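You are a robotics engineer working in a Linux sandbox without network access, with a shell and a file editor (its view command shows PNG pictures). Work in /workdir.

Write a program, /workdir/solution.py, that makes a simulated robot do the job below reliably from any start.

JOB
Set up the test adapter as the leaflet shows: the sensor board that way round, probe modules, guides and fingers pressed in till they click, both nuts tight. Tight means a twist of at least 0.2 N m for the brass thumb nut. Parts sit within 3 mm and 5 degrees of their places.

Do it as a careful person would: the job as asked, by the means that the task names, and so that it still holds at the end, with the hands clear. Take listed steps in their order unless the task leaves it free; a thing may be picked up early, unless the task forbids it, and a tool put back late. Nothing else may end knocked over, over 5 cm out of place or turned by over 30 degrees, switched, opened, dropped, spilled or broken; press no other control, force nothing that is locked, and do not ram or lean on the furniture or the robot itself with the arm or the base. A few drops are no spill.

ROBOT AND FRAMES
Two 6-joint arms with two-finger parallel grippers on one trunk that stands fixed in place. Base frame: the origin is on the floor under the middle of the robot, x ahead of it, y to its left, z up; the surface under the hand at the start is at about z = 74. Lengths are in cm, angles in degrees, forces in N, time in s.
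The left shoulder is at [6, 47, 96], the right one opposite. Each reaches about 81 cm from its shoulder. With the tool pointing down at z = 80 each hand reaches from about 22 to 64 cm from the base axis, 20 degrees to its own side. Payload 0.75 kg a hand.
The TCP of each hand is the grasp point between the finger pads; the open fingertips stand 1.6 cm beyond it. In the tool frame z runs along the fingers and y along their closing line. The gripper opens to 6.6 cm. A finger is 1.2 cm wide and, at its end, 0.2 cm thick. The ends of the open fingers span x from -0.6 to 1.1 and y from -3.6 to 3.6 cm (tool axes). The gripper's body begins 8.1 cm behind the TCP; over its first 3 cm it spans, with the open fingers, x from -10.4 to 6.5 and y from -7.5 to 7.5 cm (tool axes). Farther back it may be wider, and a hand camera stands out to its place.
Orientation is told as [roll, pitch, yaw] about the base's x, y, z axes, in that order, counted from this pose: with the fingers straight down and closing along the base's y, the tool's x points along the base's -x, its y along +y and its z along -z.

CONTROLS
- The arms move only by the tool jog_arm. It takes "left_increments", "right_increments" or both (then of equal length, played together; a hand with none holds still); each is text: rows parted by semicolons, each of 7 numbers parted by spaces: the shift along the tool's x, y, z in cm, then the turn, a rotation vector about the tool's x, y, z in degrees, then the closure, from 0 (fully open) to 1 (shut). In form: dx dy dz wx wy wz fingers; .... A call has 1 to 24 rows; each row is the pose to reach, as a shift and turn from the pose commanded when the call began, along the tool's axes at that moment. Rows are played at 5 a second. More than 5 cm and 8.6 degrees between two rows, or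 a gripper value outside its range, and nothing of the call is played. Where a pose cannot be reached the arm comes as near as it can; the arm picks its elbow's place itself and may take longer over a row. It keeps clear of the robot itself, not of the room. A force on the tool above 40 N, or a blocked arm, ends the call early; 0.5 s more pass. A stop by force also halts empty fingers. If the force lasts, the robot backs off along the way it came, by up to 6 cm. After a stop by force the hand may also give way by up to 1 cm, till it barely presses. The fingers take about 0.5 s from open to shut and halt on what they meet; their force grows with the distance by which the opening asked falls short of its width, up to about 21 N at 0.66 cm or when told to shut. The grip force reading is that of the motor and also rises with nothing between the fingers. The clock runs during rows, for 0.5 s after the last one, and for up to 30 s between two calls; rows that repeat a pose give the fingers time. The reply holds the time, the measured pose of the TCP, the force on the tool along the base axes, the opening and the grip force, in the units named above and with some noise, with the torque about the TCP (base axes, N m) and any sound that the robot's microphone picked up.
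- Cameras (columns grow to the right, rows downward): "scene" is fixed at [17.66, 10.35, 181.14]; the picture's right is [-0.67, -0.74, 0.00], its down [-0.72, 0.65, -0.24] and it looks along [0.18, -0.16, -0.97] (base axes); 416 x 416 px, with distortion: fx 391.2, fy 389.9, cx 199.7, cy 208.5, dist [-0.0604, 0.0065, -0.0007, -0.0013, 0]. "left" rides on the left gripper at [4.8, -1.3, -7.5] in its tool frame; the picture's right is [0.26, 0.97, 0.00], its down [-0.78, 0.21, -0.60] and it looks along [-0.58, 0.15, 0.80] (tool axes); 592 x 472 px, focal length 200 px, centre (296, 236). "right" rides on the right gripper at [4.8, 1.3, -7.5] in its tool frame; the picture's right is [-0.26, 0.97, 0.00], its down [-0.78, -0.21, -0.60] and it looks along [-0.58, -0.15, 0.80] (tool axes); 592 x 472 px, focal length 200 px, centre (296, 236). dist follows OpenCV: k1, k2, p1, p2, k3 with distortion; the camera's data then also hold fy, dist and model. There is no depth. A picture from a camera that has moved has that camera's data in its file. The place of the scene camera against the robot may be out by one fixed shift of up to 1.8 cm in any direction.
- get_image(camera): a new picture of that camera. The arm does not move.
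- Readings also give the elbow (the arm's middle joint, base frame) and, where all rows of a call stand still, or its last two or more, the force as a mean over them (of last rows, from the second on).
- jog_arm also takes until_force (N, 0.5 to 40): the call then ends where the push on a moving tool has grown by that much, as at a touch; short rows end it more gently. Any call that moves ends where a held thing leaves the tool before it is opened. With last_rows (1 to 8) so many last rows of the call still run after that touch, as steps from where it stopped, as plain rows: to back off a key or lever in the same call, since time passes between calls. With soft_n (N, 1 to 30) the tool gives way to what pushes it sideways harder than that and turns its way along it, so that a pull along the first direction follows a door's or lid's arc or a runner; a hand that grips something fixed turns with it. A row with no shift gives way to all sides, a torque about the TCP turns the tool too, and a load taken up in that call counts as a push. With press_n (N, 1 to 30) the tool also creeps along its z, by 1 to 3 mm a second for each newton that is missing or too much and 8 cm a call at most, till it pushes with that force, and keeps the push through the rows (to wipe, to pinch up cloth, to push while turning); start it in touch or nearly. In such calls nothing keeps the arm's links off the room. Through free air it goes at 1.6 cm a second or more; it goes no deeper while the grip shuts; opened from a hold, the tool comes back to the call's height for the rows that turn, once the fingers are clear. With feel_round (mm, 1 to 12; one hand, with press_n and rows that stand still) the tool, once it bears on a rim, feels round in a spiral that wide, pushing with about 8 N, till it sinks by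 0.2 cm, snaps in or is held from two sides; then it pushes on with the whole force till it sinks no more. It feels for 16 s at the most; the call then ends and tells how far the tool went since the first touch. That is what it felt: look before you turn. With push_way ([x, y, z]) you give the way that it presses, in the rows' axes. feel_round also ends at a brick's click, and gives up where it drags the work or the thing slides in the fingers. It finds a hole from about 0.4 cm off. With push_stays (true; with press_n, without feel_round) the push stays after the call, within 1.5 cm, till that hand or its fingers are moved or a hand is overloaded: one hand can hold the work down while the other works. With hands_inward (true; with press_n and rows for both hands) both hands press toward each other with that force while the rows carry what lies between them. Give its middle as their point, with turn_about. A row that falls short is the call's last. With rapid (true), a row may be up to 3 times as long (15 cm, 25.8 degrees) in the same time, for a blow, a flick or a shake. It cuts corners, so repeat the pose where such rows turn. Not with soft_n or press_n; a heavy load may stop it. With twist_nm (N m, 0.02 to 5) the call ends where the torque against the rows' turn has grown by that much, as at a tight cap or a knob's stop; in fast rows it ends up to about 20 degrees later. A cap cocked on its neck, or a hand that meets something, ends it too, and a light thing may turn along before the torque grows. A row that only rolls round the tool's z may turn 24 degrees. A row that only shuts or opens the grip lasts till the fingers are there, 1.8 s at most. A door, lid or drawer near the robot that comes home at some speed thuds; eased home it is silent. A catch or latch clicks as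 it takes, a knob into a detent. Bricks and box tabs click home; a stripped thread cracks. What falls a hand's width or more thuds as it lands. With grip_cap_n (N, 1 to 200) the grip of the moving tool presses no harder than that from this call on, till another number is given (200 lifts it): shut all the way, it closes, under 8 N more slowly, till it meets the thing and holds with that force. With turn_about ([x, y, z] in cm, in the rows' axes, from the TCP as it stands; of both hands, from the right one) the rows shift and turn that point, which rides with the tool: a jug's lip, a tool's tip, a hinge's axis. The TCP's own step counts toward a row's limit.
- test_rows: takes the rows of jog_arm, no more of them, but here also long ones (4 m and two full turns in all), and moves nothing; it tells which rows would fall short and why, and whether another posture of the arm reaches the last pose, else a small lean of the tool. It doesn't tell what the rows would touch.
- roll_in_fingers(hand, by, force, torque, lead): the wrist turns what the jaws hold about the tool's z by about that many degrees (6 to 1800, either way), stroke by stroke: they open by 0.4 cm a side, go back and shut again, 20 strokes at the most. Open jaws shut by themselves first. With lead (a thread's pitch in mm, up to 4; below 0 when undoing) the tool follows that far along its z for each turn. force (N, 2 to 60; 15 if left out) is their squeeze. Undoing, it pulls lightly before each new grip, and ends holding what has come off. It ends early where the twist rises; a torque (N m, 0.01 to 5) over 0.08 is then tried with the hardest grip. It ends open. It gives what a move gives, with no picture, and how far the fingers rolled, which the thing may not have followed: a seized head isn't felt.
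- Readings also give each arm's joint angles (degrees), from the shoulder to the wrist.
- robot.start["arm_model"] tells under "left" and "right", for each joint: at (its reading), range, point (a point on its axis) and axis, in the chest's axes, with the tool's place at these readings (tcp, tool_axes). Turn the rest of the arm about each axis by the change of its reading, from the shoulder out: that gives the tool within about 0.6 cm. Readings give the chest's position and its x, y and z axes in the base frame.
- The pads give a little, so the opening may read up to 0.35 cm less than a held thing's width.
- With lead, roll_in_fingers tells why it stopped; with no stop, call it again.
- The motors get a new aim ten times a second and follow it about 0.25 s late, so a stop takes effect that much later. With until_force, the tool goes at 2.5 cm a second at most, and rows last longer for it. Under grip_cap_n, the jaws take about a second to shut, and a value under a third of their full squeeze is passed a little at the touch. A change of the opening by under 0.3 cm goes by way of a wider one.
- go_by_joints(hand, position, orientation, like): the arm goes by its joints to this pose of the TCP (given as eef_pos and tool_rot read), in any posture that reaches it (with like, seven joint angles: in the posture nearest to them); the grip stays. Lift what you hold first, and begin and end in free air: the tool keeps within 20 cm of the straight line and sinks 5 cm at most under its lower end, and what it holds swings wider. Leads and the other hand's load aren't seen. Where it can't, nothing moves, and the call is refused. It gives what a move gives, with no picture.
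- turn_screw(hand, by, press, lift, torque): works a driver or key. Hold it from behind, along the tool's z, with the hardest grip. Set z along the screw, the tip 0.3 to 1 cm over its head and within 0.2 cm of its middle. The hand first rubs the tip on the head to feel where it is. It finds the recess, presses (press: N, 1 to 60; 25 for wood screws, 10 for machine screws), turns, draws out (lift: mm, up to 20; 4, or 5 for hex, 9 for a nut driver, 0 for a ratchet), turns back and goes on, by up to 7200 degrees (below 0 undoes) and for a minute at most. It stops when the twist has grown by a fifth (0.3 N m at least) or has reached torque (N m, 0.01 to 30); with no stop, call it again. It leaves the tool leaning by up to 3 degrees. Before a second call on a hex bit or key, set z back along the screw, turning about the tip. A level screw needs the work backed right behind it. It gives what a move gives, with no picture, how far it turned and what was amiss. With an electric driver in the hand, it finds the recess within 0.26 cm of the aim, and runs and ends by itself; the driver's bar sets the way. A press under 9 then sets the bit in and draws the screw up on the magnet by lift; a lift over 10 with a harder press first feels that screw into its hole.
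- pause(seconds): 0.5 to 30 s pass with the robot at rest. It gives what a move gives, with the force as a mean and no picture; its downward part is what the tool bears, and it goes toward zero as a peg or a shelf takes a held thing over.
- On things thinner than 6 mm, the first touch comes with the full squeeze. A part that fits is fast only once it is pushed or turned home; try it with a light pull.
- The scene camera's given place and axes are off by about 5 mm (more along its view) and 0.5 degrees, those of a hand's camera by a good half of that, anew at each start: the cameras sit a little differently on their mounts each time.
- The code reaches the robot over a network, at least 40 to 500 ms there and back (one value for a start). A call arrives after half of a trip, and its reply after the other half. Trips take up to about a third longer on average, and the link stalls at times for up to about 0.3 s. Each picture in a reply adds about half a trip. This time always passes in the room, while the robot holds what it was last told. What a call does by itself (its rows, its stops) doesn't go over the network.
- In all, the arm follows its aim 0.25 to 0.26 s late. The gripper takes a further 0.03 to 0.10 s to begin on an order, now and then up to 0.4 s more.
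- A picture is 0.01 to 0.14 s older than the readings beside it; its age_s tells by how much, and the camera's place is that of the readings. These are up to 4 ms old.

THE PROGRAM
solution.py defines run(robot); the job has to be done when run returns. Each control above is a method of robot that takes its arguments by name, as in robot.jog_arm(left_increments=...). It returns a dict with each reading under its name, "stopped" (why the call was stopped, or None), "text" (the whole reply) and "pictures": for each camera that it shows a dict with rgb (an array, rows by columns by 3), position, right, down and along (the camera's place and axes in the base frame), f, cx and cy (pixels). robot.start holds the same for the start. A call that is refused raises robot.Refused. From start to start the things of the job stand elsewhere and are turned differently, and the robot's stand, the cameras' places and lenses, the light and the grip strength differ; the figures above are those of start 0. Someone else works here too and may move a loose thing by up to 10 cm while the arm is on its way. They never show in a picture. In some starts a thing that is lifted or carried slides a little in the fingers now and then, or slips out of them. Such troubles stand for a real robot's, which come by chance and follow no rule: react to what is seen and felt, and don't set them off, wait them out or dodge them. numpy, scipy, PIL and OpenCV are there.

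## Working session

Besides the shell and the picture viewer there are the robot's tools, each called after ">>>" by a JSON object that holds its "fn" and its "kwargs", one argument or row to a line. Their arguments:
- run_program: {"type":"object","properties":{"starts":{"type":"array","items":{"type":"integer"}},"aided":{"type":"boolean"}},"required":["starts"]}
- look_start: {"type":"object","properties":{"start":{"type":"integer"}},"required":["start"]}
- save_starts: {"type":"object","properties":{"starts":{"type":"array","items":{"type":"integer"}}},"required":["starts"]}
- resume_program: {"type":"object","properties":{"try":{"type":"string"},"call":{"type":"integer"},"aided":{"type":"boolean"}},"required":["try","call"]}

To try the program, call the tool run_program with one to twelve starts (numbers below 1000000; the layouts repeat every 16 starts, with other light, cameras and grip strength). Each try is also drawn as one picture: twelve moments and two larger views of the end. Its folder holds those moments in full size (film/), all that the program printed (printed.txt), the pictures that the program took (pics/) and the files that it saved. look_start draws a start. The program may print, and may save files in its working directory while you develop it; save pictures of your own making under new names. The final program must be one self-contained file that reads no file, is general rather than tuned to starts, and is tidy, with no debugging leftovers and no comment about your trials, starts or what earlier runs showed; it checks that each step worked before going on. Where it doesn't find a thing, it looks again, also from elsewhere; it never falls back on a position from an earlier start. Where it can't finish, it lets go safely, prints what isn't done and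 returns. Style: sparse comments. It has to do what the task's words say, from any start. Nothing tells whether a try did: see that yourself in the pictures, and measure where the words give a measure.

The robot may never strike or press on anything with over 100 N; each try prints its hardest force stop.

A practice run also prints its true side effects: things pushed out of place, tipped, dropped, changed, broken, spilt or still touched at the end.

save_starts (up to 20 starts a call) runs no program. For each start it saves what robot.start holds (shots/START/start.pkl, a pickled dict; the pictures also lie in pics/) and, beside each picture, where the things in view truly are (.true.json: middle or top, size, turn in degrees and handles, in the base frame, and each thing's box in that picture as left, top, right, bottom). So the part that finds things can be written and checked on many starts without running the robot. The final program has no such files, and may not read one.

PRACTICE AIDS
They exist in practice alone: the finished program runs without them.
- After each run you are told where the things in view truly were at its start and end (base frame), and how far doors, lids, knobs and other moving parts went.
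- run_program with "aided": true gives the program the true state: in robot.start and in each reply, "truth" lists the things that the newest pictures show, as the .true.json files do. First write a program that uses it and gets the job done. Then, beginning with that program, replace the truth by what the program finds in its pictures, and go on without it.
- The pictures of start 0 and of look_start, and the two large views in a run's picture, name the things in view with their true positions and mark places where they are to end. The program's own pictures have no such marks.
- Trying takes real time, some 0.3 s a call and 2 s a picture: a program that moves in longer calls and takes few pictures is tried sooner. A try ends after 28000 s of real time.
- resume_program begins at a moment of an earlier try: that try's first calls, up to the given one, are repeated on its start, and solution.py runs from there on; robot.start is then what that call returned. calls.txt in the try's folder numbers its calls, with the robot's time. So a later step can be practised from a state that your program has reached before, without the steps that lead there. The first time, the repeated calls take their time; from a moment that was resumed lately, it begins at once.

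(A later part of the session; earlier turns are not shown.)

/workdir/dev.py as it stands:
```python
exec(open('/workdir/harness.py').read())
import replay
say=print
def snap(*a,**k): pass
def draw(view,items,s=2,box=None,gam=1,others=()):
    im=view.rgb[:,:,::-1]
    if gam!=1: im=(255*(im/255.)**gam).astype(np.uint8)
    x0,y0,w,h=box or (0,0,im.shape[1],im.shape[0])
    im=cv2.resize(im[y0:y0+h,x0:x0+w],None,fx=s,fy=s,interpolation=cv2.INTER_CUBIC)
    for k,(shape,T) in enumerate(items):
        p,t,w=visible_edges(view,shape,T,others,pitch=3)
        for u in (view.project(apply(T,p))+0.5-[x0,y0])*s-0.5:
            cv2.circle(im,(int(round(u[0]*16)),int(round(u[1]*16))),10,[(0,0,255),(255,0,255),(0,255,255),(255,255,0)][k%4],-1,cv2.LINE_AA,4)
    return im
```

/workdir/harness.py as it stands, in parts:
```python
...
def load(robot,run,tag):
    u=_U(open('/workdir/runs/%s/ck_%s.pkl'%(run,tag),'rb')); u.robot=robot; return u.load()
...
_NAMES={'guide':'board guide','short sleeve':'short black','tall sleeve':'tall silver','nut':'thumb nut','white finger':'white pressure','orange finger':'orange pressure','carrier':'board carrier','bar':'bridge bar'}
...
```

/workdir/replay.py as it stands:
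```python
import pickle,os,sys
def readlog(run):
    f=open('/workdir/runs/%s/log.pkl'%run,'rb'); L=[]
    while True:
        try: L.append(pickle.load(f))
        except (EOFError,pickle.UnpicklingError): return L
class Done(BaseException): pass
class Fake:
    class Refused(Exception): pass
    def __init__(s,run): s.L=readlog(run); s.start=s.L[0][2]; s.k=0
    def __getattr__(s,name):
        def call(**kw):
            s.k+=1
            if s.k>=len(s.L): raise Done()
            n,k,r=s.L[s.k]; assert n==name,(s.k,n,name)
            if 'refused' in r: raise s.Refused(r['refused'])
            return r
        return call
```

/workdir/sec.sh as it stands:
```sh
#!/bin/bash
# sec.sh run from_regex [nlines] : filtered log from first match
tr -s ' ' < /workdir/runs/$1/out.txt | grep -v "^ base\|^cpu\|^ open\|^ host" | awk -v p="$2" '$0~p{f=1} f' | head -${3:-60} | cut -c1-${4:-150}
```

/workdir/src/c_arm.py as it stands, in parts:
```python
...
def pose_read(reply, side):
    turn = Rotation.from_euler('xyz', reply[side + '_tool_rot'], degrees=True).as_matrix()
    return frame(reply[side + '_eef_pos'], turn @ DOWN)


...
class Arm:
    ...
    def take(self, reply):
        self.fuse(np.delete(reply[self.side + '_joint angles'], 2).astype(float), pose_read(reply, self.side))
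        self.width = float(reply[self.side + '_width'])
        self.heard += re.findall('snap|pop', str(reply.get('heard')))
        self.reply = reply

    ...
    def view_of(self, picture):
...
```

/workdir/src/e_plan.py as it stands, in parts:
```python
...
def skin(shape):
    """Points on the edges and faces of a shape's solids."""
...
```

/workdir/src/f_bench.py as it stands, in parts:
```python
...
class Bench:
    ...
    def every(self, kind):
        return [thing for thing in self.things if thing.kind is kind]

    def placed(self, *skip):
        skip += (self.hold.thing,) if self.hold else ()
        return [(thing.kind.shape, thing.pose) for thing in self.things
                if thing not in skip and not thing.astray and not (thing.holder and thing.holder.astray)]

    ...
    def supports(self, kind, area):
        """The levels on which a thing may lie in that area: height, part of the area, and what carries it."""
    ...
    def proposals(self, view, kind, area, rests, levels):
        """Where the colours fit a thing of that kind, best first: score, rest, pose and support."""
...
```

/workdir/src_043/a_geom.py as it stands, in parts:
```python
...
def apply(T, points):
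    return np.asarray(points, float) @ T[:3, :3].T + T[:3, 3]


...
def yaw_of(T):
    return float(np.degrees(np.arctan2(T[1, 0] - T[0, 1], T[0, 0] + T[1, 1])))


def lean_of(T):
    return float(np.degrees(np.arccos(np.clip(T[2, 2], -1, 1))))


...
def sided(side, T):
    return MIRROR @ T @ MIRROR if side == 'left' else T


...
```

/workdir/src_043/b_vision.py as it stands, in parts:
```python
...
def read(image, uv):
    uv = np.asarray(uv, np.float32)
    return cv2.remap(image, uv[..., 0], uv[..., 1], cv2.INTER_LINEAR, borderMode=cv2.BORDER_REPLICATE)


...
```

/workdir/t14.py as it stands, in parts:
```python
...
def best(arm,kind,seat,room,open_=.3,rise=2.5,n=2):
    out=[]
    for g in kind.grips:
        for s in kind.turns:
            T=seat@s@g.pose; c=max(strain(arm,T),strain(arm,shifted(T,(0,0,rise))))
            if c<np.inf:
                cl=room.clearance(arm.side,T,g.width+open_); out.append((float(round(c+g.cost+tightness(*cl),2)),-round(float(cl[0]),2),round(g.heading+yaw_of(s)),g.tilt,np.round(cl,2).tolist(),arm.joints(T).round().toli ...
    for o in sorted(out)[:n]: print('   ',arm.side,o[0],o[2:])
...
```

```bash
cd /workdir; cp -r src src_050; cat > t51.py <<'E'
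exec(open('dev.py').read())
import time
def dbg(*a): pass
ims=[]
for run,tag,kind,lo,hi in (('050_start31','s7',CARRIER,658,700),('050_start20','s10',BOARD,751,790)):
    L=replay.readlog(run); job,seats=load(None,run,tag); th=job.every(kind)[0]; th.astray=True; cnt=0
    for n,(name,kw,r) in enumerate(L[:hi]):
        if 'right_width' in r:
            if n>lo-5:
                for a in job.arms: a.take(r)
        if name=='get_image' and kw['camera']!='scene' and n>lo:
            arm=job.arms[kw['camera']=='right']; v=arm.view_of(r['pictures'][arm.side])
            tr=[t for t in r['truth'] if _NAMES.get(kind.name,kind.name) in t['name']]
            if not tr: continue
            c=np.array(tr[0]['centre']); area=(c[:2],(6,6)); t0=time.time()
            found=job.proposals(v,kind,area,kind.rests,job.supports(kind,area)); best=None
            for score,rest,pose,_ in found[:3]:
                f0=job.fit(arm,v,kind.shape,pose,rest,(.35,.35,.05,.5,.5,3),job.placed())
                f=f0; fs=[]
                for own in ((.6,.6,1.0,7,12,4),(.4,.4,.6,4,8,2)):
                    g=job.fit(arm,v,kind.shape,f.pose,rest,own,job.placed()); fs.append(g.share); f=g
                print(run,n,'score %.2f level %.2f'%(score,f0.share),np.array(fs),apply(f.pose,skin(kind.shape).mean(0)),'lean %.1f yaw %.0f'%(lean_of(f.pose),yaw_of(f.pose)),c,tr[0]['tilt'],'%.1f'%(time.time()-t0))
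                if best is None or f.share>best.share: best=f
            if best and cnt<2: ims.append(draw(v,[(kind.shape,best.pose)],1)); cnt+=1
cv2.imwrite('v/a.png',np.vstack([np.hstack(ims[:2]),np.hstack(ims[2:4])]))
E
python3 t51.py | cut -c1-200
```

```text
050_start31 664 score 0.79 level 0.55 [0.78 0.8 ] [49.06 -5.16 75.88] lean 8.3 yaw 31 [49.1 -5.3 76. ] 10 0.6
050_start31 669 score 0.81 level 0.55 [0.86 0.86] [49.43 -5.08 75.15] lean 18.6 yaw 31 [49.1 -5.3 76. ] 10 0.6
050_start31 675 score 0.81 level 0.49 [0.91 0.91] [49.05 -5.14 75.94] lean 9.8 yaw 31 [49.1 -5.3 76. ] 10 0.6
050_start31 678 score 0.76 level 0.54 [0.89 0.89] [49.05 -5.17 75.9 ] lean 10.8 yaw 31 [49.1 -5.3 76. ] 10 0.6
050_start31 682 score 0.80 level 0.56 [0.87 0.88] [49.01 -5.33 75.75] lean 8.5 yaw 31 [49.1 -5.3 76. ] 10 0.5
050_start31 691 score 0.66 level 0.62 [0.88 0.89] [49.02 -5.26 75.64] lean 6.1 yaw 31 [49.1 -5.3 76. ] 10 0.4
050_start31 699 score 0.66 level 0.61 [0.78 0.79] [49.07 -5.12 75.94] lean 10.2 yaw 31 [49.1 -5.3 76. ] 10 0.5
050_start31 699 score 0.56 level 0.17 [0.24 0.27] [55.4  -8.93 78.33] lean 13.1 yaw 81 [49.1 -5.3 76. ] 10 0.9
050_start20 756 score 0.88 level 0.53 [0.63 0.79] [58.79 18.69 75.27] lean 9.3 yaw -10 [59.3 19.2 75.8] 10 0.5
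050_start20 756 score 0.86 level 0.64 [0.8  0.82] [58.76 18.69 75.34] lean 10.5 yaw -10 [59.3 19.2 75.8] 10 0.7
050_start20 759 score 0.89 level 0.53 [0.76 0.77] [58.79 18.64 75.24] lean 9.4 yaw -10 [59.3 19.2 75.8] 10 0.5
050_start20 759 score 0.79 level 0.58 [0.76 0.77] [58.79 18.64 75.24] lean 9.4 yaw -10 [59.3 19.2 75.8] 10 0.6
050_start20 762 score 0.81 level 0.46 [0.78 0.78] [58.8  18.62 75.3 ] lean 10.1 yaw -10 [59.3 19.2 75.8] 10 0.7
050_start20 762 score 0.71 level 0.40 [0.78 0.78] [58.8  18.62 75.3 ] lean 10.1 yaw -10 [59.3 19.2 75.8] 10 1.1
050_start20 767 score 0.84 level 0.51 [0.78 0.79] [58.76 18.64 75.31] lean 9.5 yaw -10 [59.3 19.2 75.8] 10 0.5
050_start20 767 score 0.80 level 0.62 [0.78 0.79] [58.76 18.64 75.32] lean 9.6 yaw -10 [59.3 19.2 75.8] 10 0.7
050_start20 770 score 0.91 level 0.54 [0.81 0.82] [58.76 18.65 75.29] lean 9.9 yaw -10 [59.3 19.2 75.8] 10 0.5
050_start20 770 score 0.88 level 0.65 [0.82 0.82] [58.76 18.65 75.31] lean 10.0 yaw -10 [59.3 19.2 75.8] 10 0.7
050_start20 773 score 0.87 level 0.59 [0.65 0.66] [59.58 18.28 74.23] lean 5.0 yaw -13 [59.3 19.2 75.8] 10 0.5
050_start20 773 score 0.79 level 0.58 [0.7  0.75] [58.79 18.71 75.3 ] lean 9.4 yaw -11 [59.3 19.2 75.8] 10 0.6
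050_start20 773 score 0.55 level 0.51 [0.64 0.65] [60.48 24.66 75.61] lean 3.0 yaw 162 [59.3 19.2 75.8] 10 0.8
050_start20 776 score 0.90 level 0.50 [0.77 0.78] [58.77 18.64 75.28] lean 10.0 yaw -10 [59.3 19.2 75.8] 10 0.5
050_start20 776 score 0.87 level 0.66 [0.77 0.78] [58.76 18.64 75.29] lean 10.1 yaw -10 [59.3 19.2 75.8] 10 0.7
050_start20 779 score 0.87 level 0.60 [0.8 0.8] [58.75 18.7  75.39] lean 9.7 yaw -10 [59.3 19.2 75.8] 10 0.5
050_start20 779 score 0.79 level 0.49 [0.8 0.8] [58.75 18.71 75.38] lean 9.7 yaw -10 [59.3 19.2 75.8] 10 0.7
050_start20 782 score 0.92 level 0.54 [0.8  0.81] [58.77 18.67 75.31] lean 9.8 yaw -10 [59.3 19.2 75.8] 10 0.5
050_start20 782 score 0.88 level 0.66 [0.81 0.81] [58.77 18.67 75.31] lean 9.8 yaw -10 [59.3 19.2 75.8] 10 0.6
050_start20 785 score 0.77 level 0.54 [0.76 0.76] [59.07 17.92 74.2 ] lean 5.9 yaw -12 [59.3 19.2 75.8] 10 0.5
050_start20 785 score 0.70 level 0.61 [0.74 0.75] [58.79 18.55 75.22] lean 9.7 yaw -10 [59.3 19.2 75.8] 10 0.7
050_start20 788 score 0.92 level 0.54 [0.84 0.84] [58.76 18.62 75.25] lean 10.1 yaw -10 [59.3 19.2 75.8] 10 0.6
050_start20 788 score 0.89 level 0.58 [0.84 0.84] [58.76 18.62 75.25] lean 10.2 yaw -10 [59.3 19.2 75.8] 10 0.8
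050_start20 788 score 0.59 level 0.41 [0.58 0.57] [55.   24.04 75.25] lean 13.0 yaw -99 [59.3 19.2 75.8] 10 1.0
```

View /workdir/v/a.png

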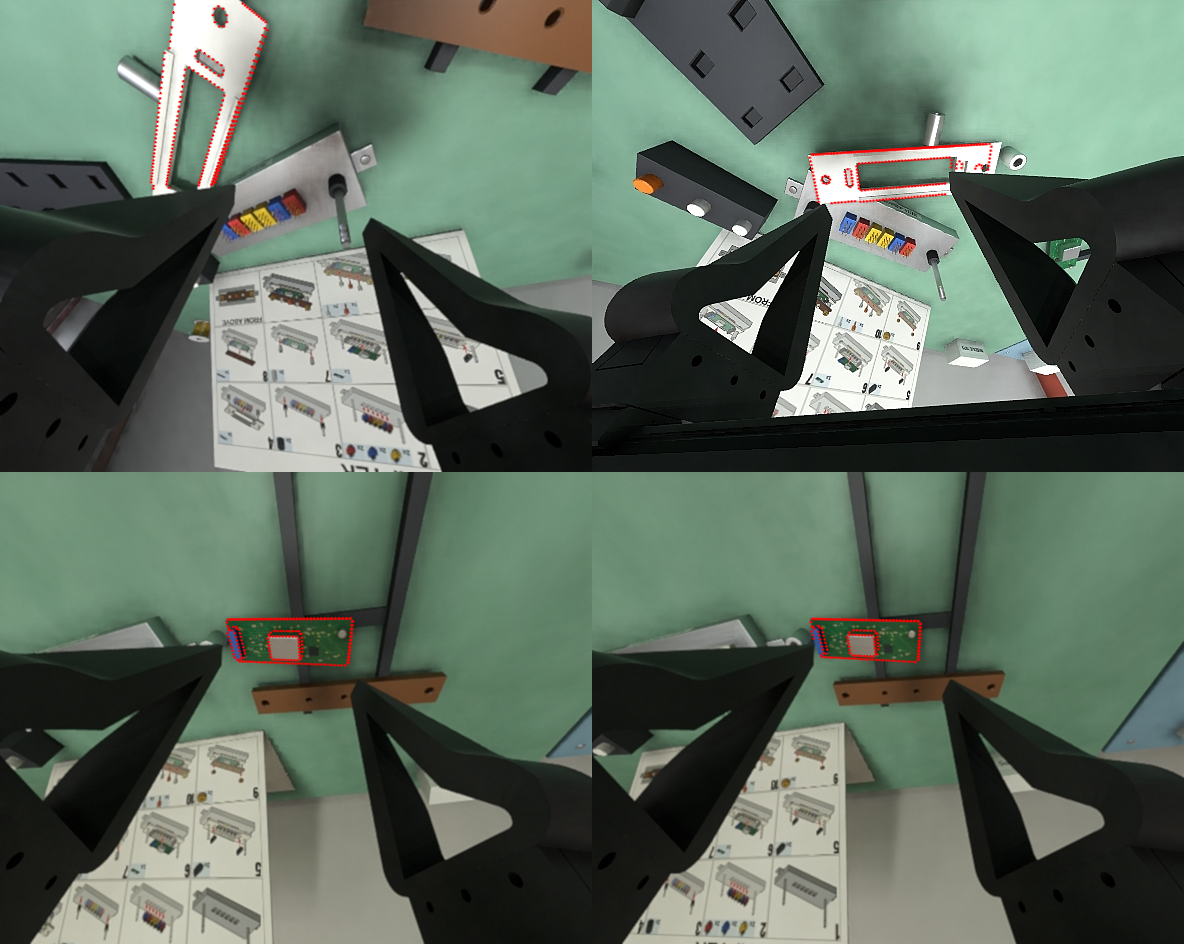

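```bash
cd /workdir; python3 - <<'E'
import glob,re,collections
d=collections.defaultdict(list)
for f in sorted(glob.glob('runs/04[1-6]*/out.txt')+glob.glob('runs/050*/out.txt')):
    for l in open(f):
        if l.startswith('====='): k=re.match(r'===== (.*?) \[',l).group(1).split()[-1] if 'sleeve' not in l else l.split()[1]
        if l.startswith('examine'):
            sh=[float(x) for x in re.findall(r"'(\d\.\d\d)'",l)]; t=float(re.search(r'tint (\S+)',l).group(1))
            d[k].append((max(sh),t))
for k,v in d.items():
    v.sort(); print(k,len(v),' '.join('%.2f/%.1f'%x for x in v[:7]),'med %.2f'%v[len(v)//2][0])
E
./sec.sh 050_start20 "===== red.*attempt 1" 32 170 | grep -v "^ cand"; grep -h "robot's body" runs/0[34]*/out.txt runs/050*/out.txt | cut -c1-260; cat spots.py
```

```text
module 96 0.72/1.0 0.74/1.0 0.76/1.0 0.77/1.0 0.78/1.0 0.80/1.0 0.80/1.0 med 0.89
short 33 0.76/1.0 0.80/1.0 0.80/1.0 0.80/1.0 0.80/1.0 0.81/1.0 0.83/1.0 med 0.87
carrier 13 0.77/0.9 0.78/0.7 0.78/0.8 0.78/0.9 0.79/0.7 0.79/0.8 0.79/0.8 med 0.79
guide 32 0.66/1.0 0.69/1.0 0.72/1.0 0.76/1.0 0.80/1.0 0.81/1.0 0.81/1.0 med 0.87
board 12 0.68/0.4 0.71/0.3 0.73/0.4 0.73/0.5 0.75/0.4 0.77/0.5 0.78/0.4 med 0.78
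tall 24 0.62/1.0 0.63/1.0 0.66/1.0 0.75/1.0 0.77/1.0 0.77/1.0 0.78/0.9 med 0.80
bar 16 0.74/0.9 0.82/0.8 0.82/0.9 0.82/0.9 0.84/0.9 0.84/0.9 0.85/0.9 med 0.86
nut 33 0.73/1.0 0.74/0.8 0.75/0.8 0.76/0.7 0.76/0.8 0.78/0.9 0.80/0.7 med 0.88
finger 32 0.60/0.6 0.65/1.0 0.65/1.0 0.68/1.0 0.68/1.0 0.72/1.0 0.75/0.7 med 0.81
===== red probe module [0. 4.75 0. ] attempt 1 call 52
go right [ 40.55 -22.37 88. ] floor 81.0 least 1.00 wanted 0.90 17
 spot 0.00 #28 TRUE [29.2, -21.7, 74.7] y150 t90 [39.6, -24.5, 76.1] y-117 t0
go right [ 31.97 -22.58 88. ] floor 81.0 least 1.00 wanted 0.90 6
 spot 2.01 (1, array([ 29.02, -21.54, 74.74])) #29 TRUE [29.2, -21.7, 74.7] y150 t90 [39.6, -24.5, 76.1] y-117 t0
go right [ 29.62 -23.81 84. ] floor 0.0 least 1.00 wanted 0.90 4
   << 66 jog_arm None right hand out of reach, approached as far as the arm can: row 9 (row 9: the arm would meet the robot's body; short by 0.7 cm and 2.0 degrees)
   << 71 jog_arm None right hand out of reach, approached as far as the arm can: row 4 (row 4: the arm would meet the robot's body; short by 1.4 cm and 1.0 degrees)
   << 581 jog_arm None left hand out of reach, approached as far as the arm can: row 8 (row 8: the arm would meet the robot's body; short by 0.5 cm and 0.0 degrees)
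   << 589 jog_arm None left hand out of reach, approached as far as the arm can: row 8 (row 8: the arm would meet the robot's body; short by 0.4 cm and 0.0 degrees)
import sys,re,glob,numpy as np,collections
R=collections.defaultdict(list)
for f in sorted(sum((glob.glob('runs/%s*/out.txt'%r) for r in sys.argv[1:]),[])):
    kind=None
    for l in open(f):
        m=re.match(r'===== (.*?) \[',l)
        if m: kind=m.group(1)
        m=re.match(r'\s+spot (\S+) \((\d), array\(\[(.*?)\]\)\) (#\d+)(.*)',l)
        if m and kind:
            p=np.array(eval('['+m.group(3)+']')); T=[np.array(eval(t)) for t in re.findall(r'\[.*?\]',m.group(5))]
            ok=any(np.linalg.norm(t-p)<1.5 for t in T)
            R[kind.split()[-1] if 'module' in kind else kind,ok].append((float(m.group(1)),f[9:-8][5:]+m.group(4),int(m.group(2)),p))
for k in sorted(R):
    v=sorted(R[k],key=lambda r:r[0]*(1 if k[1] else -1))
    print(k,len(v),' '.join('%.2f(%s r%d%s)'%(r[0],r[1],r[2],'' if k[1] else ' %.0f,%.0f,%.0f'%tuple(r[3])) for r in v[:5]))
```

```bash
cd /workdir; cat > t52.py <<'E'
exec(open('dev.py').read())
import glob
for run,ns in (('050_start20',(66,71)),('050_start31',(581,589))):
    L=replay.readlog(run)
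    for n in ns:
        name,kw,r=L[n]; side=[s for s in('left','right') if s+'_increments' in kw][0]
        T=pose_read(r,side); w=T[:3,3]-HAND*T[:3,2]
        print(run,n,side,T[:3,3],'z',T[:3,2],'x',T[:3,0],'wrist',w,'elbow',r[side+'_elbow'],r[side+'_joint angles']); print([l for l in r['text'].split('\n') if 'body' in l])
# the nearest wrists that were fine
W=[]
for d in sorted(glob.glob('runs/04[1-6]*')+glob.glob('runs/050*')):
    try: L=replay.readlog(d[5:])
    except Exception as e: continue
    for name,kw,r in L:
        if name=='jog_arm' and 'body' not in r['text']:
            for side in('left','right'):
                if side+'_increments' in kw:
                    T=sided(side,pose_read(r,side)); W.append(np.r_[T[:3,3]-HAND*T[:3,2],T[:3,3]])
W=np.array(W); print(len(W))
for lo in range(-60,10,5):
    s=W[(W[:,1]>=lo)&(W[:,1]<lo+5)]
    if len(s): print(lo,s[s[:,0].argmin()])
E
python3 t52.py | cut -c1-330
```

```text
050_start20 66 right [ 28.17 -20.5   81.93] z [ 0.53 -0.23 -0.82] x [ 0.68 -0.46  0.57] wrist [ 17.6  -15.83  98.23] elbow [11.47, -32.31, 122.45] [69.5, 19.2, 0.0, 124.5, -48.6, 50.4, -41.9]
["right hand out of reach, approached as far as the arm can: row 9 (row 9: the arm would meet the robot's body; short by 0.7 cm and 2.0 degrees)"]
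050_start20 71 right [ 28.23 -20.37  81.75] z [ 0.52 -0.25 -0.81] x [ 0.69 -0.43  0.58] wrist [ 17.74 -15.31  97.99] elbow [11.41, -32.04, 122.23] [69.7, 20.2, 0.0, 123.3, -47.7, 51.7, -44.3]
["right hand out of reach, approached as far as the arm can: row 4 (row 4: the arm would meet the robot's body; short by 1.4 cm and 1.0 degrees)"]
050_start31 581 left [31.15  7.76 78.24] z [ 0.39 -0.04 -0.92] x [ 0.92 -0.01  0.39] wrist [23.45  8.55 96.66] elbow [14.6, 28.01, 118.21] [65.6, 32.6, 0.0, 102.9, -33.5, 37.3, -90.0]
["left hand out of reach, approached as far as the arm can: row 8 (row 8: the arm would meet the robot's body; short by 0.5 cm and 0.0 degrees)"]
050_start31 589 left [31.13  7.72 78.34] z [ 0.39 -0.04 -0.92] x [ 0.92 -0.01  0.39] wrist [23.43  8.51 96.76] elbow [14.65, 27.62, 118.14] [65.6, 32.6, 0.0, 102.7, -33.3, 37.6, -90.1]
["left hand out of reach, approached as far as the arm can: row 8 (row 8: the arm would meet the robot's body; short by 0.4 cm and 0.0 degrees)"]
12342
-60 [ 22.01 -55.49 119.74  24.2  -55.52  99.88]
-55 [ 22.37 -54.93 119.37  23.03 -56.11  99.44]
-50 [ 31.11 -47.15  96.63  43.01 -39.47  82.54]
-45 [ 18.91 -40.03 111.65  26.92 -37.66  93.5 ]
-40 [ 22.35 -35.21 110.2   30.22 -30.72  92.39]
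-35 [ 22.03 -33.03  96.2   33.57 -25.59  81.68]
-30 [ 20.38 -28.12  95.1   32.29 -19.66  81.47]
-25 [ 24.55 -20.01  92.79  31.1   -7.24  78.89]
-20 [ 17.63 -15.83  99.86  28.21 -20.42  83.54]
-15 [ 24.5  -13.83  99.71  36.55 -10.99  84.03]
-10 [23.21 -8.79 98.48 30.94 -7.87 80.08]
-5 [30.86 -0.49 99.37 37.7  -8.81 82.54]
0 [29.06  2.72 96.11 33.66 14.94 80.99]
```

```bash
cd /workdir; python3 spots.py 050 | cut -c1-330; ./sec.sh 050_start40 "===== tall.*attempt 1" 140 170 | grep -v "^ cand\|^go\|hover" | head -32
```

```text
('carrier', False) 41 1.38(31#272 r0 49,-5,75) 1.35(31#138 r0 49,-5,75) 1.33(31#176 r0 49,-5,75) 1.33(31#211 r0 49,-5,75) 1.33(31#213 r0 49,-5,75)
('carrier', True) 17 1.23(31#210 r0) 1.24(31#175 r0) 1.26(31#192 r0) 1.26(31#228 r0) 1.26(31#263 r0)
('guide', True) 2 1.99(40#141 r1) 2.03(40#140 r1)
('module', False) 3 1.26(40#49 r2 58,-5,77) 1.11(40#55 r0 79,-30,75) 0.74(40#57 r0 62,31,78)
('module', True) 38 1.16(40#48 r2) 1.17(40#46 r2) 1.26(31#47 r2) 1.37(20#99 r1) 1.40(31#25 r2)
('nut', False) 2 2.15(40#209 r2 57,-25,75) 2.13(40#210 r0 56,-25,75)
('nut', True) 4 1.83(40#221 r2) 1.97(40#222 r2) 1.98(40#228 r1) 2.01(40#227 r1)
('sensor board', False) 29 1.39(20#228 r0 60,18,74) 1.38(20#296 r0 60,18,74) 1.37(20#183 r0 60,18,74) 1.37(20#207 r0 59,19,74) 1.35(20#160 r0 60,18,74)
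('sensor board', True) 81 1.14(20#291 r0) 1.15(20#155 r0) 1.15(20#223 r0) 1.17(20#245 r0) 1.19(20#149 r0)
('short sleeve', False) 39 1.67(16#86 r1 40,31,75) 1.60(16#84 r1 38,22,75) 1.53(16#77 r1 42,21,75) 1.52(16#78 r1 42,21,75) 1.52(16#87 r1 40,31,75)
('short sleeve', True) 10 1.89(31#124 r1) 1.92(40#91 r1) 1.92(40#92 r1) 1.94(31#123 r1) 1.98(40#118 r0)
('tall sleeve', False) 10 1.54(40#171 r1 54,-14,77) 1.53(40#169 r1 54,-14,77) 1.48(40#167 r1 54,-14,77) 1.45(40#170 r1 54,-14,77) 1.45(40#173 r1 60,-15,77)
('tall sleeve', True) 6 1.80(40#177 r1) 1.86(40#188 r0) 1.87(40#179 r1) 1.88(40#189 r0) 1.93(40#176 r1)
('white finger', False) 2 1.67(40#240 r2 64,-14,76) 1.44(40#239 r0 58,-18,77)
===== tall sleeve [ 0. -9.5 2.6] attempt 1 call 901
 spot 1.40 (1, array([ 54.33, -14.34, 77.08])) #166 TRUE [42.3, -3.4, 75.5] y-66 t0 [55.4, -36.3, 74.8] y59 t90
 spot 1.48 (1, array([ 54.27, -14.12, 77.08])) #167 TRUE [42.3, -3.4, 75.5] y-66 t0 [55.4, -36.3, 74.8] y59 t90
 spot 1.30 (1, array([ 54.15, -14.2 , 77.08])) #168 TRUE [42.3, -3.4, 75.5] y-66 t0 [55.4, -36.3, 74.8] y59 t90
 spot 1.53 (1, array([ 54.32, -14.18, 77.08])) #169 TRUE [42.3, -3.4, 75.5] y-66 t0 [55.4, -36.3, 74.8] y59 t90
plan tall sleeve direct inf
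salvage right 24 15 3.456492864741211
grip 0.00 of 3.46 [ 0.44 -0.97 -0.21 -0.16 0.05 -0.75]
HALT the grip on the tall sleeve went wrong
===== tall sleeve [ 0. -9.5 2.6] attempt 2 call 922
 spot 1.45 (1, array([ 54.26, -14.22, 77.08])) #170 TRUE [42.3, -3.4, 75.5] y-66 t0 [55.4, -36.3, 74.8] y59 t90
 spot 1.54 (1, array([ 54.27, -14.13, 77.08])) #171 TRUE [42.3, -3.4, 75.5] y-66 t0 [55.4, -36.3, 74.8] y59 t90
plan tall sleeve direct inf
salvage right 204 15 3.456492864741211
grip 0.00 of 3.46 [ 0.39 -1.02 -0.22 -0.62 0.05 -0.53]
HALT the grip on the tall sleeve went wrong
===== tall sleeve [ 0. -9.5 2.6] attempt 3 call 937
 spot 1.38 (1, array([ 58.89, -14.78, 79.68])) #172 TRUE [42.3, -3.4, 75.5] y-66 t0 [55.4, -36.3, 74.8] y59 t90
 spot 1.45 (1, array([ 59.64, -15. , 77.08])) #173 TRUE [42.3, -3.4, 75.5] y-66 t0 [55.4, -36.3, 74.8] y59 t90
 spot 1.22 (0, array([ 56.56, -13.73, 80.3 ])) #174 TRUE [42.3, -3.4, 75.5] y-66 t0 [55.4, -36.3, 74.8] y59 t90
 spot 1.41 (1, array([ 59.14, -13.75, 79.69])) #175 TRUE [42.3, -3.4, 75.5] y-66 t0 [55.4, -36.3, 74.8] y59 t90
 spot 1.93 (1, array([ 55.12, -36.17, 74.88])) #176 TRUE [42.3, -3.4, 75.5] y-66 t0 [55.4, -36.3, 74.8] y59 t90
 spot 1.80 (1, array([ 55.13, -36.16, 74.88])) #177 TRUE [42.3, -3.4, 75.5] y-66 t0 [55.4, -36.3, 74.8] y59 t90
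salvage right 0 23 3.0
grip 2.97 of 3.00 [ 0.14 -0.06 -0.1 -0.23 -0.17 0.1 ]
put [-0.03 0.05 -0.14 -0.2 0.33 -0.04] [-1.7, -2.4, 9.1]
 release 4.57 4.53
```

```bash
cd /workdir; ./sec.sh 050_start40 "===== short.*attempt 1" 120 150 | grep -v "^ cand\|^go\|hover" | head -50;  ./sec.sh 050_start40 "===== short.*call 631" 70 170 | grep -v "^ cand" | head -30
```

```text
===== short sleeve [ 0. -9.5 0. ] attempt 1 call 441
 spot 1.92 (1, array([ 49.67, -17.31, 74.88])) #91 TRUE [44.8, -13.2, 74.9] y-98 t0 [50.0, -17.3, 74.9] y-116 t90
 spot 1.92 (1, array([ 49.72, -17.26, 74.88])) #92 TRUE [44.8, -13.2, 74.9] y-98 t0 [50.0, -17.3, 74.9] y-116 t90
plan short sleeve direct inf
 staged 1 right 270 -8 0 [ 37.35 -20.78 74.88] 150
sight short sleeve share 0.90 n 38 tint 1.00 [-0.03 -0.02 -0. -0.97 0.28 0. ] #93
grip 1.68 of 1.76 [ 0.23 -0.06 -0.2 -0.13 -0.49 0.47]
 held 0.83 0.83 n 34 [ 0.28 0.01 -0.17 0.01 0.12 0. ] 1.68 #94
 held 0.88 0.88 n 36 [ 0.28 0.01 -0.18 0. -1.34 0.01] 1.68 #95
put [-0.09 0.04 0.01 0.2 0.16 0.06] [0.3, 1.2, 3.2]
 release 3.16 3.18
plan short sleeve direct 2.32 ('right', 270, -36)
sight short sleeve share 0.92 n 43 tint 0.81 [-0.23 0.02 -0.01 0.53 0.28 0.04] #96
grip 1.57 of 1.76 [ 0.08 -0.09 -0.23 -0.27 -0.29 -0.17]
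 held 0.70 0.70 n 29 [ 0.12 0.01 -0.19 -0. -0.14 0. ] 1.57 #97
 held 0.71 0.71 n 29 [ 0.11 0.01 -0.19 -0. 0.04 0. ] 1.57 #98
land (0, 0) [-0.04 -0.05 -0.81] 3.3 [0.1 0.06 0.02]
 held 0.67 0.77 n 34 [ 0.3 0. -0.57 -0.01 3.17 0.01] 1.57 #99
 seen [-0.5 0.17 -0.77] lean 3.3
land (0, 0) [0.12 0.01 0.11] 7.5 [-0.62 -0.33 -0.11]
 push 4 0 [0.13 0.02 0.11] 8.3
 held 0.65 0.65 n 27 [ 0.29 -0. -0.56 -0. 3.65 0. ] 1.57 #100
 seen [0.09 0.01 0.13] lean 0.4
land (-0.12, 0) [-0. -0.1 0.13] 7.3 [-0.69 -0.33 0.07]
 push 4 0 [ 0.02 -0.08 0.13] 9.4
 push 7 0 [ 0.01 -0.08 0.12] 14.0
 push 6 4 [ 0.03 -0.07 0.12] 11.0
 push 6 -4 [ 0.03 -0.06 0.11] 11.8
 push 8 0 [ 0.02 -0.05 0.11] 13.5
 held 0.62 0.62 n 26 [ 0.29 -0. -0.56 0. 3.63 -0. ] 1.57 #101
 seen [-0.01 -0.08 0.11] lean 0.9
land (0.12, 0) [0.27 0.04 0.13] 7.7 [-0.72 -0.11 -0.01]
 push 4 0 [0.31 0.07 0.12] 9.8
 push 7 0 [0.31 0.08 0.11] 11.0
 push 6 4 [0.38 0.12 0.1 ] 10.4
 push 6 -4 [0.37 0.12 0.1 ] 10.0
 push 8 0 [0.35 0.1 0.1 ] 12.5
 held 0.58 0.58 n 24 [ 0.29 0. -0.56 0. 3.96 -0. ] 1.57 #102
 seen [0.32 0.1 0.11] lean 0.7
land (0, 0.12) [0.08 0.13 0.12] 8.0 [-0.5 -0.25 0.19]
 push 4 0 [0.09 0.13 0.12] 8.2
 push 7 0 [0.1 0.14 0.11] 12.3
 push 6 4 [0.12 0.16 0.11] 12.1
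 push 6 -4 [0.12 0.17 0.11] 12.8
 push 8 0 [0.11 0.16 0.11] 12.4
 held 0.60 0.60 n 25 [ 0.29 0. -0.56 0. 3.88 0. ] 1.57 #103
 seen [0.06 0.2 0.12] lean 0.7
land (0, -0.12) [ 0.21 -0.04 0.13] 6.1 [-0.67 -0.18 0.22]
 push 4 0 [ 0.22 -0.04 0.12] 9.2
 push 7 0 [ 0.23 -0.02 0.1 ] 11.8
===== short sleeve [0. 9.5 0. ] attempt 1 call 631
go left [53.68 8.54 88.71] floor 81.0 least 1.00 wanted 0.90 11
 spot 1.98 (0, array([57.12, 4.11, 77.1 ])) #118 TRUE [57.4, 4.0, 77.1] y-64 t0 [58.5, -13.7, 77.1] y-92 t180
go left [55.45 7.14 84.71] floor 0.0 least 1.00 wanted 0.90 5
 spot 2.01 (0, array([57.15, 4.05, 77.1 ])) #119 TRUE [57.4, 4.0, 77.1] y-64 t0 [58.5, -13.7, 77.1] y-92 t180
plan short sleeve direct 2.59 ('left', 0, 39)
go left [57.07 4.47 82.59] floor 86.0 least 0.53 wanted 0.43 27
sight short sleeve share 0.87 n 34 tint 1.00 [ 0.09 -0.03 0.03 0.02 0.01 0. ] #120
 hover [-0.12 -0.02 1.72] slant 0.09 2.3
grip 1.62 of 1.76 [ 0.66 0.18 0.1 -0.33 -1.77 0.19]
 << 648 jog_arm stopped in row 5 (left hand): the force on the tool passed its limit at 40 N (the readings are from after the stop); the commanded pose is now the measure
HALT the left arm was stopped on its way
===== short sleeve [0. 9.5 0. ] attempt 2 call 648
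 << 651 jog_arm stopped in row 5 (left hand): the force on the tool passed its limit at 40 N (the readings are from after the stop); the commanded pose is now the measure
HALT the left arm was stopped on its way
===== short sleeve [0. 9.5 0. ] attempt 3 call 651
 << 654 jog_arm stopped in row 5 (left hand): the force on the tool passed its limit at 47 N (the readings are from after the stop); the commanded pose is now the measure
HALT the left arm was stopped on its way
===== short sleeve [0. 9.5 0. ] attempt 4 call 654
 << 657 jog_arm stopped in row 4 (left hand): the force on the tool passed its limit at 40 N (the readings are from after the stop); the commanded pose is now the measure
HALT the left arm was stopped on its way
===== short sleeve [0. 9.5 0. ] attempt 5 call 657
 held 0.81 0.81 n 31 [-0.11 -0.02 0.12 0.01 -0.63 -0.01] 1.59 #121
go left [57.64 5.74 89.01] floor 81.0 least 1.01 wanted 0.89 19
 held 0.91 0.91 n 34 [-0.11 -0.02 0.13 0.01 -2.84 -0. ] 1.59 #122
 hover [0.04 0.13 0.58] slant 0.00 2.5
 hover [ 0.02 -0. 0.59] slant 0.00 2.4
land (0, 0) [-0.03 0. -0.76] 1.4 [0.01 0.01 0.01]
 held 0.90 0.90 n 34 [-0.11 -0.02 0.13 0.01 -3.17 -0. ] 1.59 #123
 seen [-0.03 0.03 -0.79] lean 0.3
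```

```bash
cd /workdir; python3 - <<'E'
import glob,re,collections,numpy as np
for f in sorted(glob.glob('runs/04[1-6]*/out.txt')+glob.glob('runs/050*/out.txt')):
    prev=None; Ls=open(f).read().split('\n')
    for i,l in enumerate(Ls):
        if l.startswith('====='): k=re.match(r'===== (.*?) \[',l).group(1)
        if l.startswith('grip'): prev=None
        m=re.match(r'\s+held (\S+) (\S+) n (\d+) \[(.*?)\]',l)
        if m:
            a,b=float(m.group(1)),float(m.group(2)); st=np.array(m.group(4).split(),float)
            if b>a+.005:
                nxt=[re.sub(r'\s+',' ',x)[:60] for x in Ls[i+1:i+14] if x.startswith(('land','HALT','put','examine'))][:1]
                print(f[5:-8],k[:12],a,b,'prev',None if prev is None else prev[[0,2,4]],'now',st[[0,2,4]],nxt)
            prev=st
E
```

```text
041_start10 yellow probe 0.5 0.86 prev None now [-0.11  0.19 -6.68] ['put [-0.08 -0.03 0.07 -0.1 -0.02 -0.22] [1.3, 0.6, 4.1]']
041_start10 nut 0.42 0.76 prev None now [-0.26  0.67 -2.29] ['land (0, 0) [ 0.04 -0.01 -0.32] 4.8 [-0.2 -0.08 0.02]']
041_start10 nut 0.6 0.72 prev [-0.26  0.67 -2.29] now [-0.35  0.85 -1.4 ] ['land (0, 0) [ 0.04 -0.01 -0.32] 4.8 [-0.2 -0.08 0.02]']
041_start10 orange finge 0.7 0.81 prev [-0.12 -0.09 -0.12] now [-0.22  0.05  3.37] ['land (0, 0) [ 0.02 -0.02 -0.56] 2.4 [-0.17 -0.09 0.1 ]']
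041_start11 bar 0.73 0.9 prev None now [0.49 0.71 9.97] ['land (0, 0) [ 0.07 0.03 -0.26] 2.0 [-0.34 0.23 0.32]']
041_start11 bar 0.4 0.93 prev [0.5  0.7  9.97] now [0.1  0.26 6.95] ['land (0, 0) [-0.02 0.02 -0.29] 1.9 [ 0.06 0.44 -0.06]']
041_start11 orange finge 0.61 0.71 prev [ 0.34 -0.07 -0.19] now [0.28 0.05 0.59] ['land (0, 0) [-0.06 0.04 -0.5 ] 3.7 [-0.19 -0.06 0.31]']
041_start14 red probe mo 0.57 0.8 prev [-0.07  0.02 -1.45] now [-0.17  0.14 -4.12] ["examine ['0.82', '0.83', '0.73', '0.61', '0.59', '0.54', '0."]
041_start14 blue probe m 0.47 0.74 prev [-0.18  0.07 -0.29] now [-0.04  0.45  0.99] ['land (0, 0) [ 0.18 -0.06 -0.05] 4.9 [-0.11 0.03 -0.42]']
041_start14 bar 0.53 0.86 prev [ 0.   -0.31  0.33] now [ 0.02  0.21 -0.32] ['put [-0.17 0.06 -0.1 0.25 0.15 -0.29] [4.8, -8.1, 8.4]']
041_start2 sensor board 0.66 0.79 prev None now [-0.01 -0.14  0.59] ['land (0, 0) [ 0.14 0.03 -0.43] 1.8 [-0.39 0.18 0.39]']
041_start7 yellow probe 0.68 0.81 prev [ 0.15 -0.02 -0.47] now [0.07 0.26 1.48] ["examine ['0.83', '0.81', '0.52', '0.70', '0.44', '0.39', '0."]
041_start7 blue probe m 0.72 0.85 prev None now [0.   0.22 2.16] ['land (0, 0) [ 0.14 -0.02 -0.09] 3.0 [ 0.04 -0.02 -0.19]']
041_start8 blue probe m 0.59 0.81 prev None now [-0.08 -0.07 -1.62] ['land (0, 0) [0.04 0.02 0.07] 3.3 [-0.15 0.08 0.01]']
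041_start8 blue probe m 0.4 0.76 prev [-0.08 -0.05 -1.79] now [-0.07 -0.07 -6.84] ["examine ['0.77', '0.78', '0.73', '0.67', '0.56', '0.48', '0."]
041_start8 guide 0.58 0.7 prev None now [-0.06 -0.08 -5.1 ] ['land (0, 0) [ 0.05 -0.01 -0.02] 2.8 [-0.17 -0.02 0.18]']
043_start16 carrier 0.37 0.77 prev [-0.15 -0.08  0.99] now [0.07 0.16 1.3 ] ["examine ['0.82', '0.82', '0.82', '0.40', '0.36'] 172 tint 0."]
043_start16 carrier 0.49 0.75 prev [0.07 0.16 1.3 ] now [0.06 0.17 1.27] ["examine ['0.82', '0.82', '0.82', '0.40', '0.36'] 172 tint 0."]
043_start20 blue probe m 0.25 0.36 prev None now [ -0.36  -0.12 -11.44] ['HALT the blue probe module has turned too far in the fingers']
043_start20 blue probe m 0.25 0.37 prev [ -0.34  -0.12 -11.68] now [-0.44  0.07 -4.94] ['put [-0.03 -0.04 -0. -0.3 0.36 0.16] [-0.7, -1.2, 6.3]']
043_start20 blue probe m 0.32 0.46 prev [ 0.06  0.01 -0.7 ] now [ 0.02  0.49 -2.3 ] ['land (0, 0) [ 0.04 -0.01 -0.24] 2.1 [-0.22 0.21 0.33]']
043_start20 blue probe m 0.3 0.46 prev None now [-0.12 -0.   23.56] ['HALT the blue probe module has turned too far in the fingers']
043_start22 sensor board 0.61 0.71 prev [-0.25 -0.16  0.41] now [-0.35  0.11 -2.01] ["examine ['0.78', '0.75', '0.77'] 68 tint 0.53 [ 0.01 -0.02 -"]
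043_start23 white finger 0.6 0.72 prev None now [-0.01 -0.01  1.06] ['land (0, 0) [ 0.03 0.07 -0.43] 1.9 [-0.12 -0.21 -0.06]']
043_start29 guide 0.54 0.82 prev [-0.05  0.03 -1.68] now [ 0.09  0.21 -0.14] ["examine ['0.85', '0.85', '0.59', '0.73', '0.55', '0.63', '0."]
043_start29 nut 0.55 0.77 prev [ 0.01 -0.09 -0.63] now [0.19 0.13 0.19] ['put [ 0.11 0.01 0.06 -0.15 -0. 0.35] [-2.8, -3.4, 7.5]']
050_start16 blue probe m 0.74 0.87 prev [-0.08  0.03 -0.51] now [-0.16  0.28  0.08] ["examine ['0.74', '0.67', '0.66', '0.70', '0.50', '0.59', '0."]
050_start16 yellow probe 0.47 0.69 prev [-0.03 -0.15 -0.22] now [ 0.21 -0.09 -5.36] ['land (0, 0) [0.2 0.08 0.27] 2.3 [ 0.19 -0.07 -0.05]']
050_start16 yellow probe 0.51 0.84 prev [-0.04  0.08 -0.06] now [0.22 0.43 1.61] ['land (0, 0) [ 0.2 0.07 -0.03] 3.4 [ 0.21 -0.06 0.17]']
050_start16 blue probe m 0.19 0.3 prev [-0.11 -0.12  0.17] now [ 0.08 -0.14 -8.98] ['put [-0.05 0.13 0.25 -0.17 0.11 0.07] [0.4, -0.3, 2.9]']
050_start20 yellow probe 0.05 0.31 prev [-0.07 -0.02 -0.88] now [ -0.41  -1.22 -56.37] ['put [ 0.12 -0.02 0.15 -0.04 -0.34 -0.29] [-0.3, 0.6, 2.2]']
050_start20 red probe mo 0.71 0.86 prev [-0.08  0.09  0.9 ] now [0.02 0.28 0.56] ["examine ['0.88', '0.88', '0.47', '0.67', '0.43', '0.46', '0."]
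050_start20 blue probe m 0.06 0.46 prev [-0.1  -0.05  0.28] now [ -0.67  -0.27 -11.78] ['put [ 0.02 0.13 0.15 -0.05 0.08 0.1 ] [0.6, 2.1, 3.4]']
050_start20 blue probe m 0.62 0.82 prev None now [-0.01  0.07 -5.17] ['land (0, 0) [0.04 0.11 0.13] 4.7 [ 0.3 -0.08 -0.08]']
050_start20 blue probe m 0.58 0.71 prev [-0.01  0.07 -5.17] now [ 0.1  -0.01  1.27] ['land (0, 0) [0.04 0.11 0.13] 4.7 [ 0.3 -0.08 -0.08]']
050_start20 blue probe m 0.72 0.83 prev [ 0.1  -0.01  1.27] now [ 0.09  0.02 -0.14] ["examine ['0.93', '0.93', '0.72', '0.95', '0.64', '0.84', '0."]
050_start20 short sleeve 0.74 0.86 prev [-0.12 -0.21  0.57] now [ 0.01 -0.01  0.29] ['land (0, 0) [ 0.11 -0.06 0.05] 12.1 [ 0.2 -0.32 -0.3 ]']
050_start20 guide 0.52 0.76 prev [-0.07  0.1  -0.5 ] now [-0.06  0.31 -5.55] ['land (0, 0) [ 0.03 -0.02 0.09] 1.3 [ 0.07 0.2 -0.08]']
050_start31 yellow probe 0.22 0.42 prev [-0.18 -0.16 -0.16] now [0.28 0.01 2.17] ['put [-0.01 0.01 0.11 0.04 0.22 0.05] [-1.8, -0.8, 1.9]']
050_start31 yellow probe 0.46 0.6 prev None now [ 0.25 -0.42  1.83] ['put [-0.02 -0.15 -0.19 -0.37 0.04 -0.07] [-0.1, 0.5, 7.2]']
050_start31 red probe mo 0.33 0.46 prev [-0.   -0.18 -0.12] now [-0.47 -0.42 -0.12] ['put [-0.15 -0.03 0.11 -0.22 0.33 0.47] [1.8, 1.3, 2.5]']
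050_start31 red probe mo 0.51 0.81 prev None now [-0.68  0.63 26.17] ['land (0, 0) [ 0.23 -0.02 0.14] 2.5 [ 0.09 -0.34 -0.11]']
050_start31 blue probe m 0.19 0.34 prev [-0.04 -0.06 -0.13] now [ 0.6   0.21 -5.75] ['put [-0.11 0.08 0.1 0.06 -0.05 0.05] [1.0, 0.4, 3.3]']
050_start40 red probe mo 0.53 0.92 prev None now [-0.04 -0.06 -0.83] ['land (0, 0) [ 0. 0.13 -0.04] 4.5 [0.08 0.11 0.08]']
050_start40 red probe mo 0.59 0.86 prev [-0.04 -0.06 -0.83] now [-0.03 -0.04 -0.76] ['land (0, 0) [ 0. 0.13 -0.04] 4.5 [0.08 0.11 0.08]']
050_start40 yellow probe 0.43 0.58 prev [-0.02 -0.03 -0.27] now [ 0.13  0.09 -9.6 ] ['put [ 0.02 0.04 0.17 -0.06 -0.09 0.16] [0.9, 1.4, 2.4]']
050_start40 blue probe m 0.09 0.62 prev [-0.01 -0.06  0.21] now [ -0.22  -0.54 -36.29] ['put [-0.05 0.09 0.26 -0.06 0.34 -0.13] [-0.3, 0.7, 2.4]']
050_start40 short sleeve 0.67 0.77 prev [ 0.11 -0.19  0.04] now [ 0.3  -0.57  3.17] ['land (0, 0) [0.12 0.01 0.11] 7.5 [-0.62 -0.33 -0.11]']
050_start40 short sleeve 0.58 0.71 prev [ 0.29 -0.56  3.88] now [ 0.21 -0.41  3.52] ['land (-0.24, 0) [-0.09 -0.13 0.11] 6.9 [-0.55 -0.29 -0.06]']
050_start40 guide 0.48 0.7 prev [ 0.14 -0.13 -0.8 ] now [ 0.06 -0.22 -2.07] ['land (0, 0) [0.08 0.06 0.13] 3.7 [ 0.13 -0.16 -0.09]']
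050_start40 guide 0.39 0.82 prev [ 0.06 -0.22 -2.07] now [ -0.04  -0.11 -13.72] ['HALT the guide has turned too far in the fingers']
050_start40 guide 0.37 0.84 prev [ -0.04  -0.11 -13.72] now [ -0.06  -0.08 -13.73] ['put [-0.04 -0.11 0.12 -0.26 0.21 -0.14] [0.6, 0.6, 4.2]']
050_start40 guide 0.35 0.84 prev [ -0.06  -0.08 -13.73] now [ -0.07  -0.05 -13.46] ['put [-0.04 -0.11 0.12 -0.26 0.21 -0.14] [0.6, 0.6, 4.2]']
050_start40 bar 0.58 0.68 prev [-0.03  0.    3.33] now [0.02 0.03 3.26] ["examine ['0.85', '0.84', '0.84', '0.79', '0.29'] 84 tint 0.9"]
050_start40 nut 0.74 0.88 prev None now [-0.24  0.26 -3.64] ['put [-0.12 0.1 -0.05 0.31 0.01 -0.21] [-4.2, 5.1, 5.5]']
050_start40 nut 0.65 0.8 prev [-0.24  0.26 -3.64] now [-0.13  0.08 -0.18] ['put [-0.12 0.1 -0.05 0.31 0.01 -0.21] [-4.2, 5.1, 5.5]']
```

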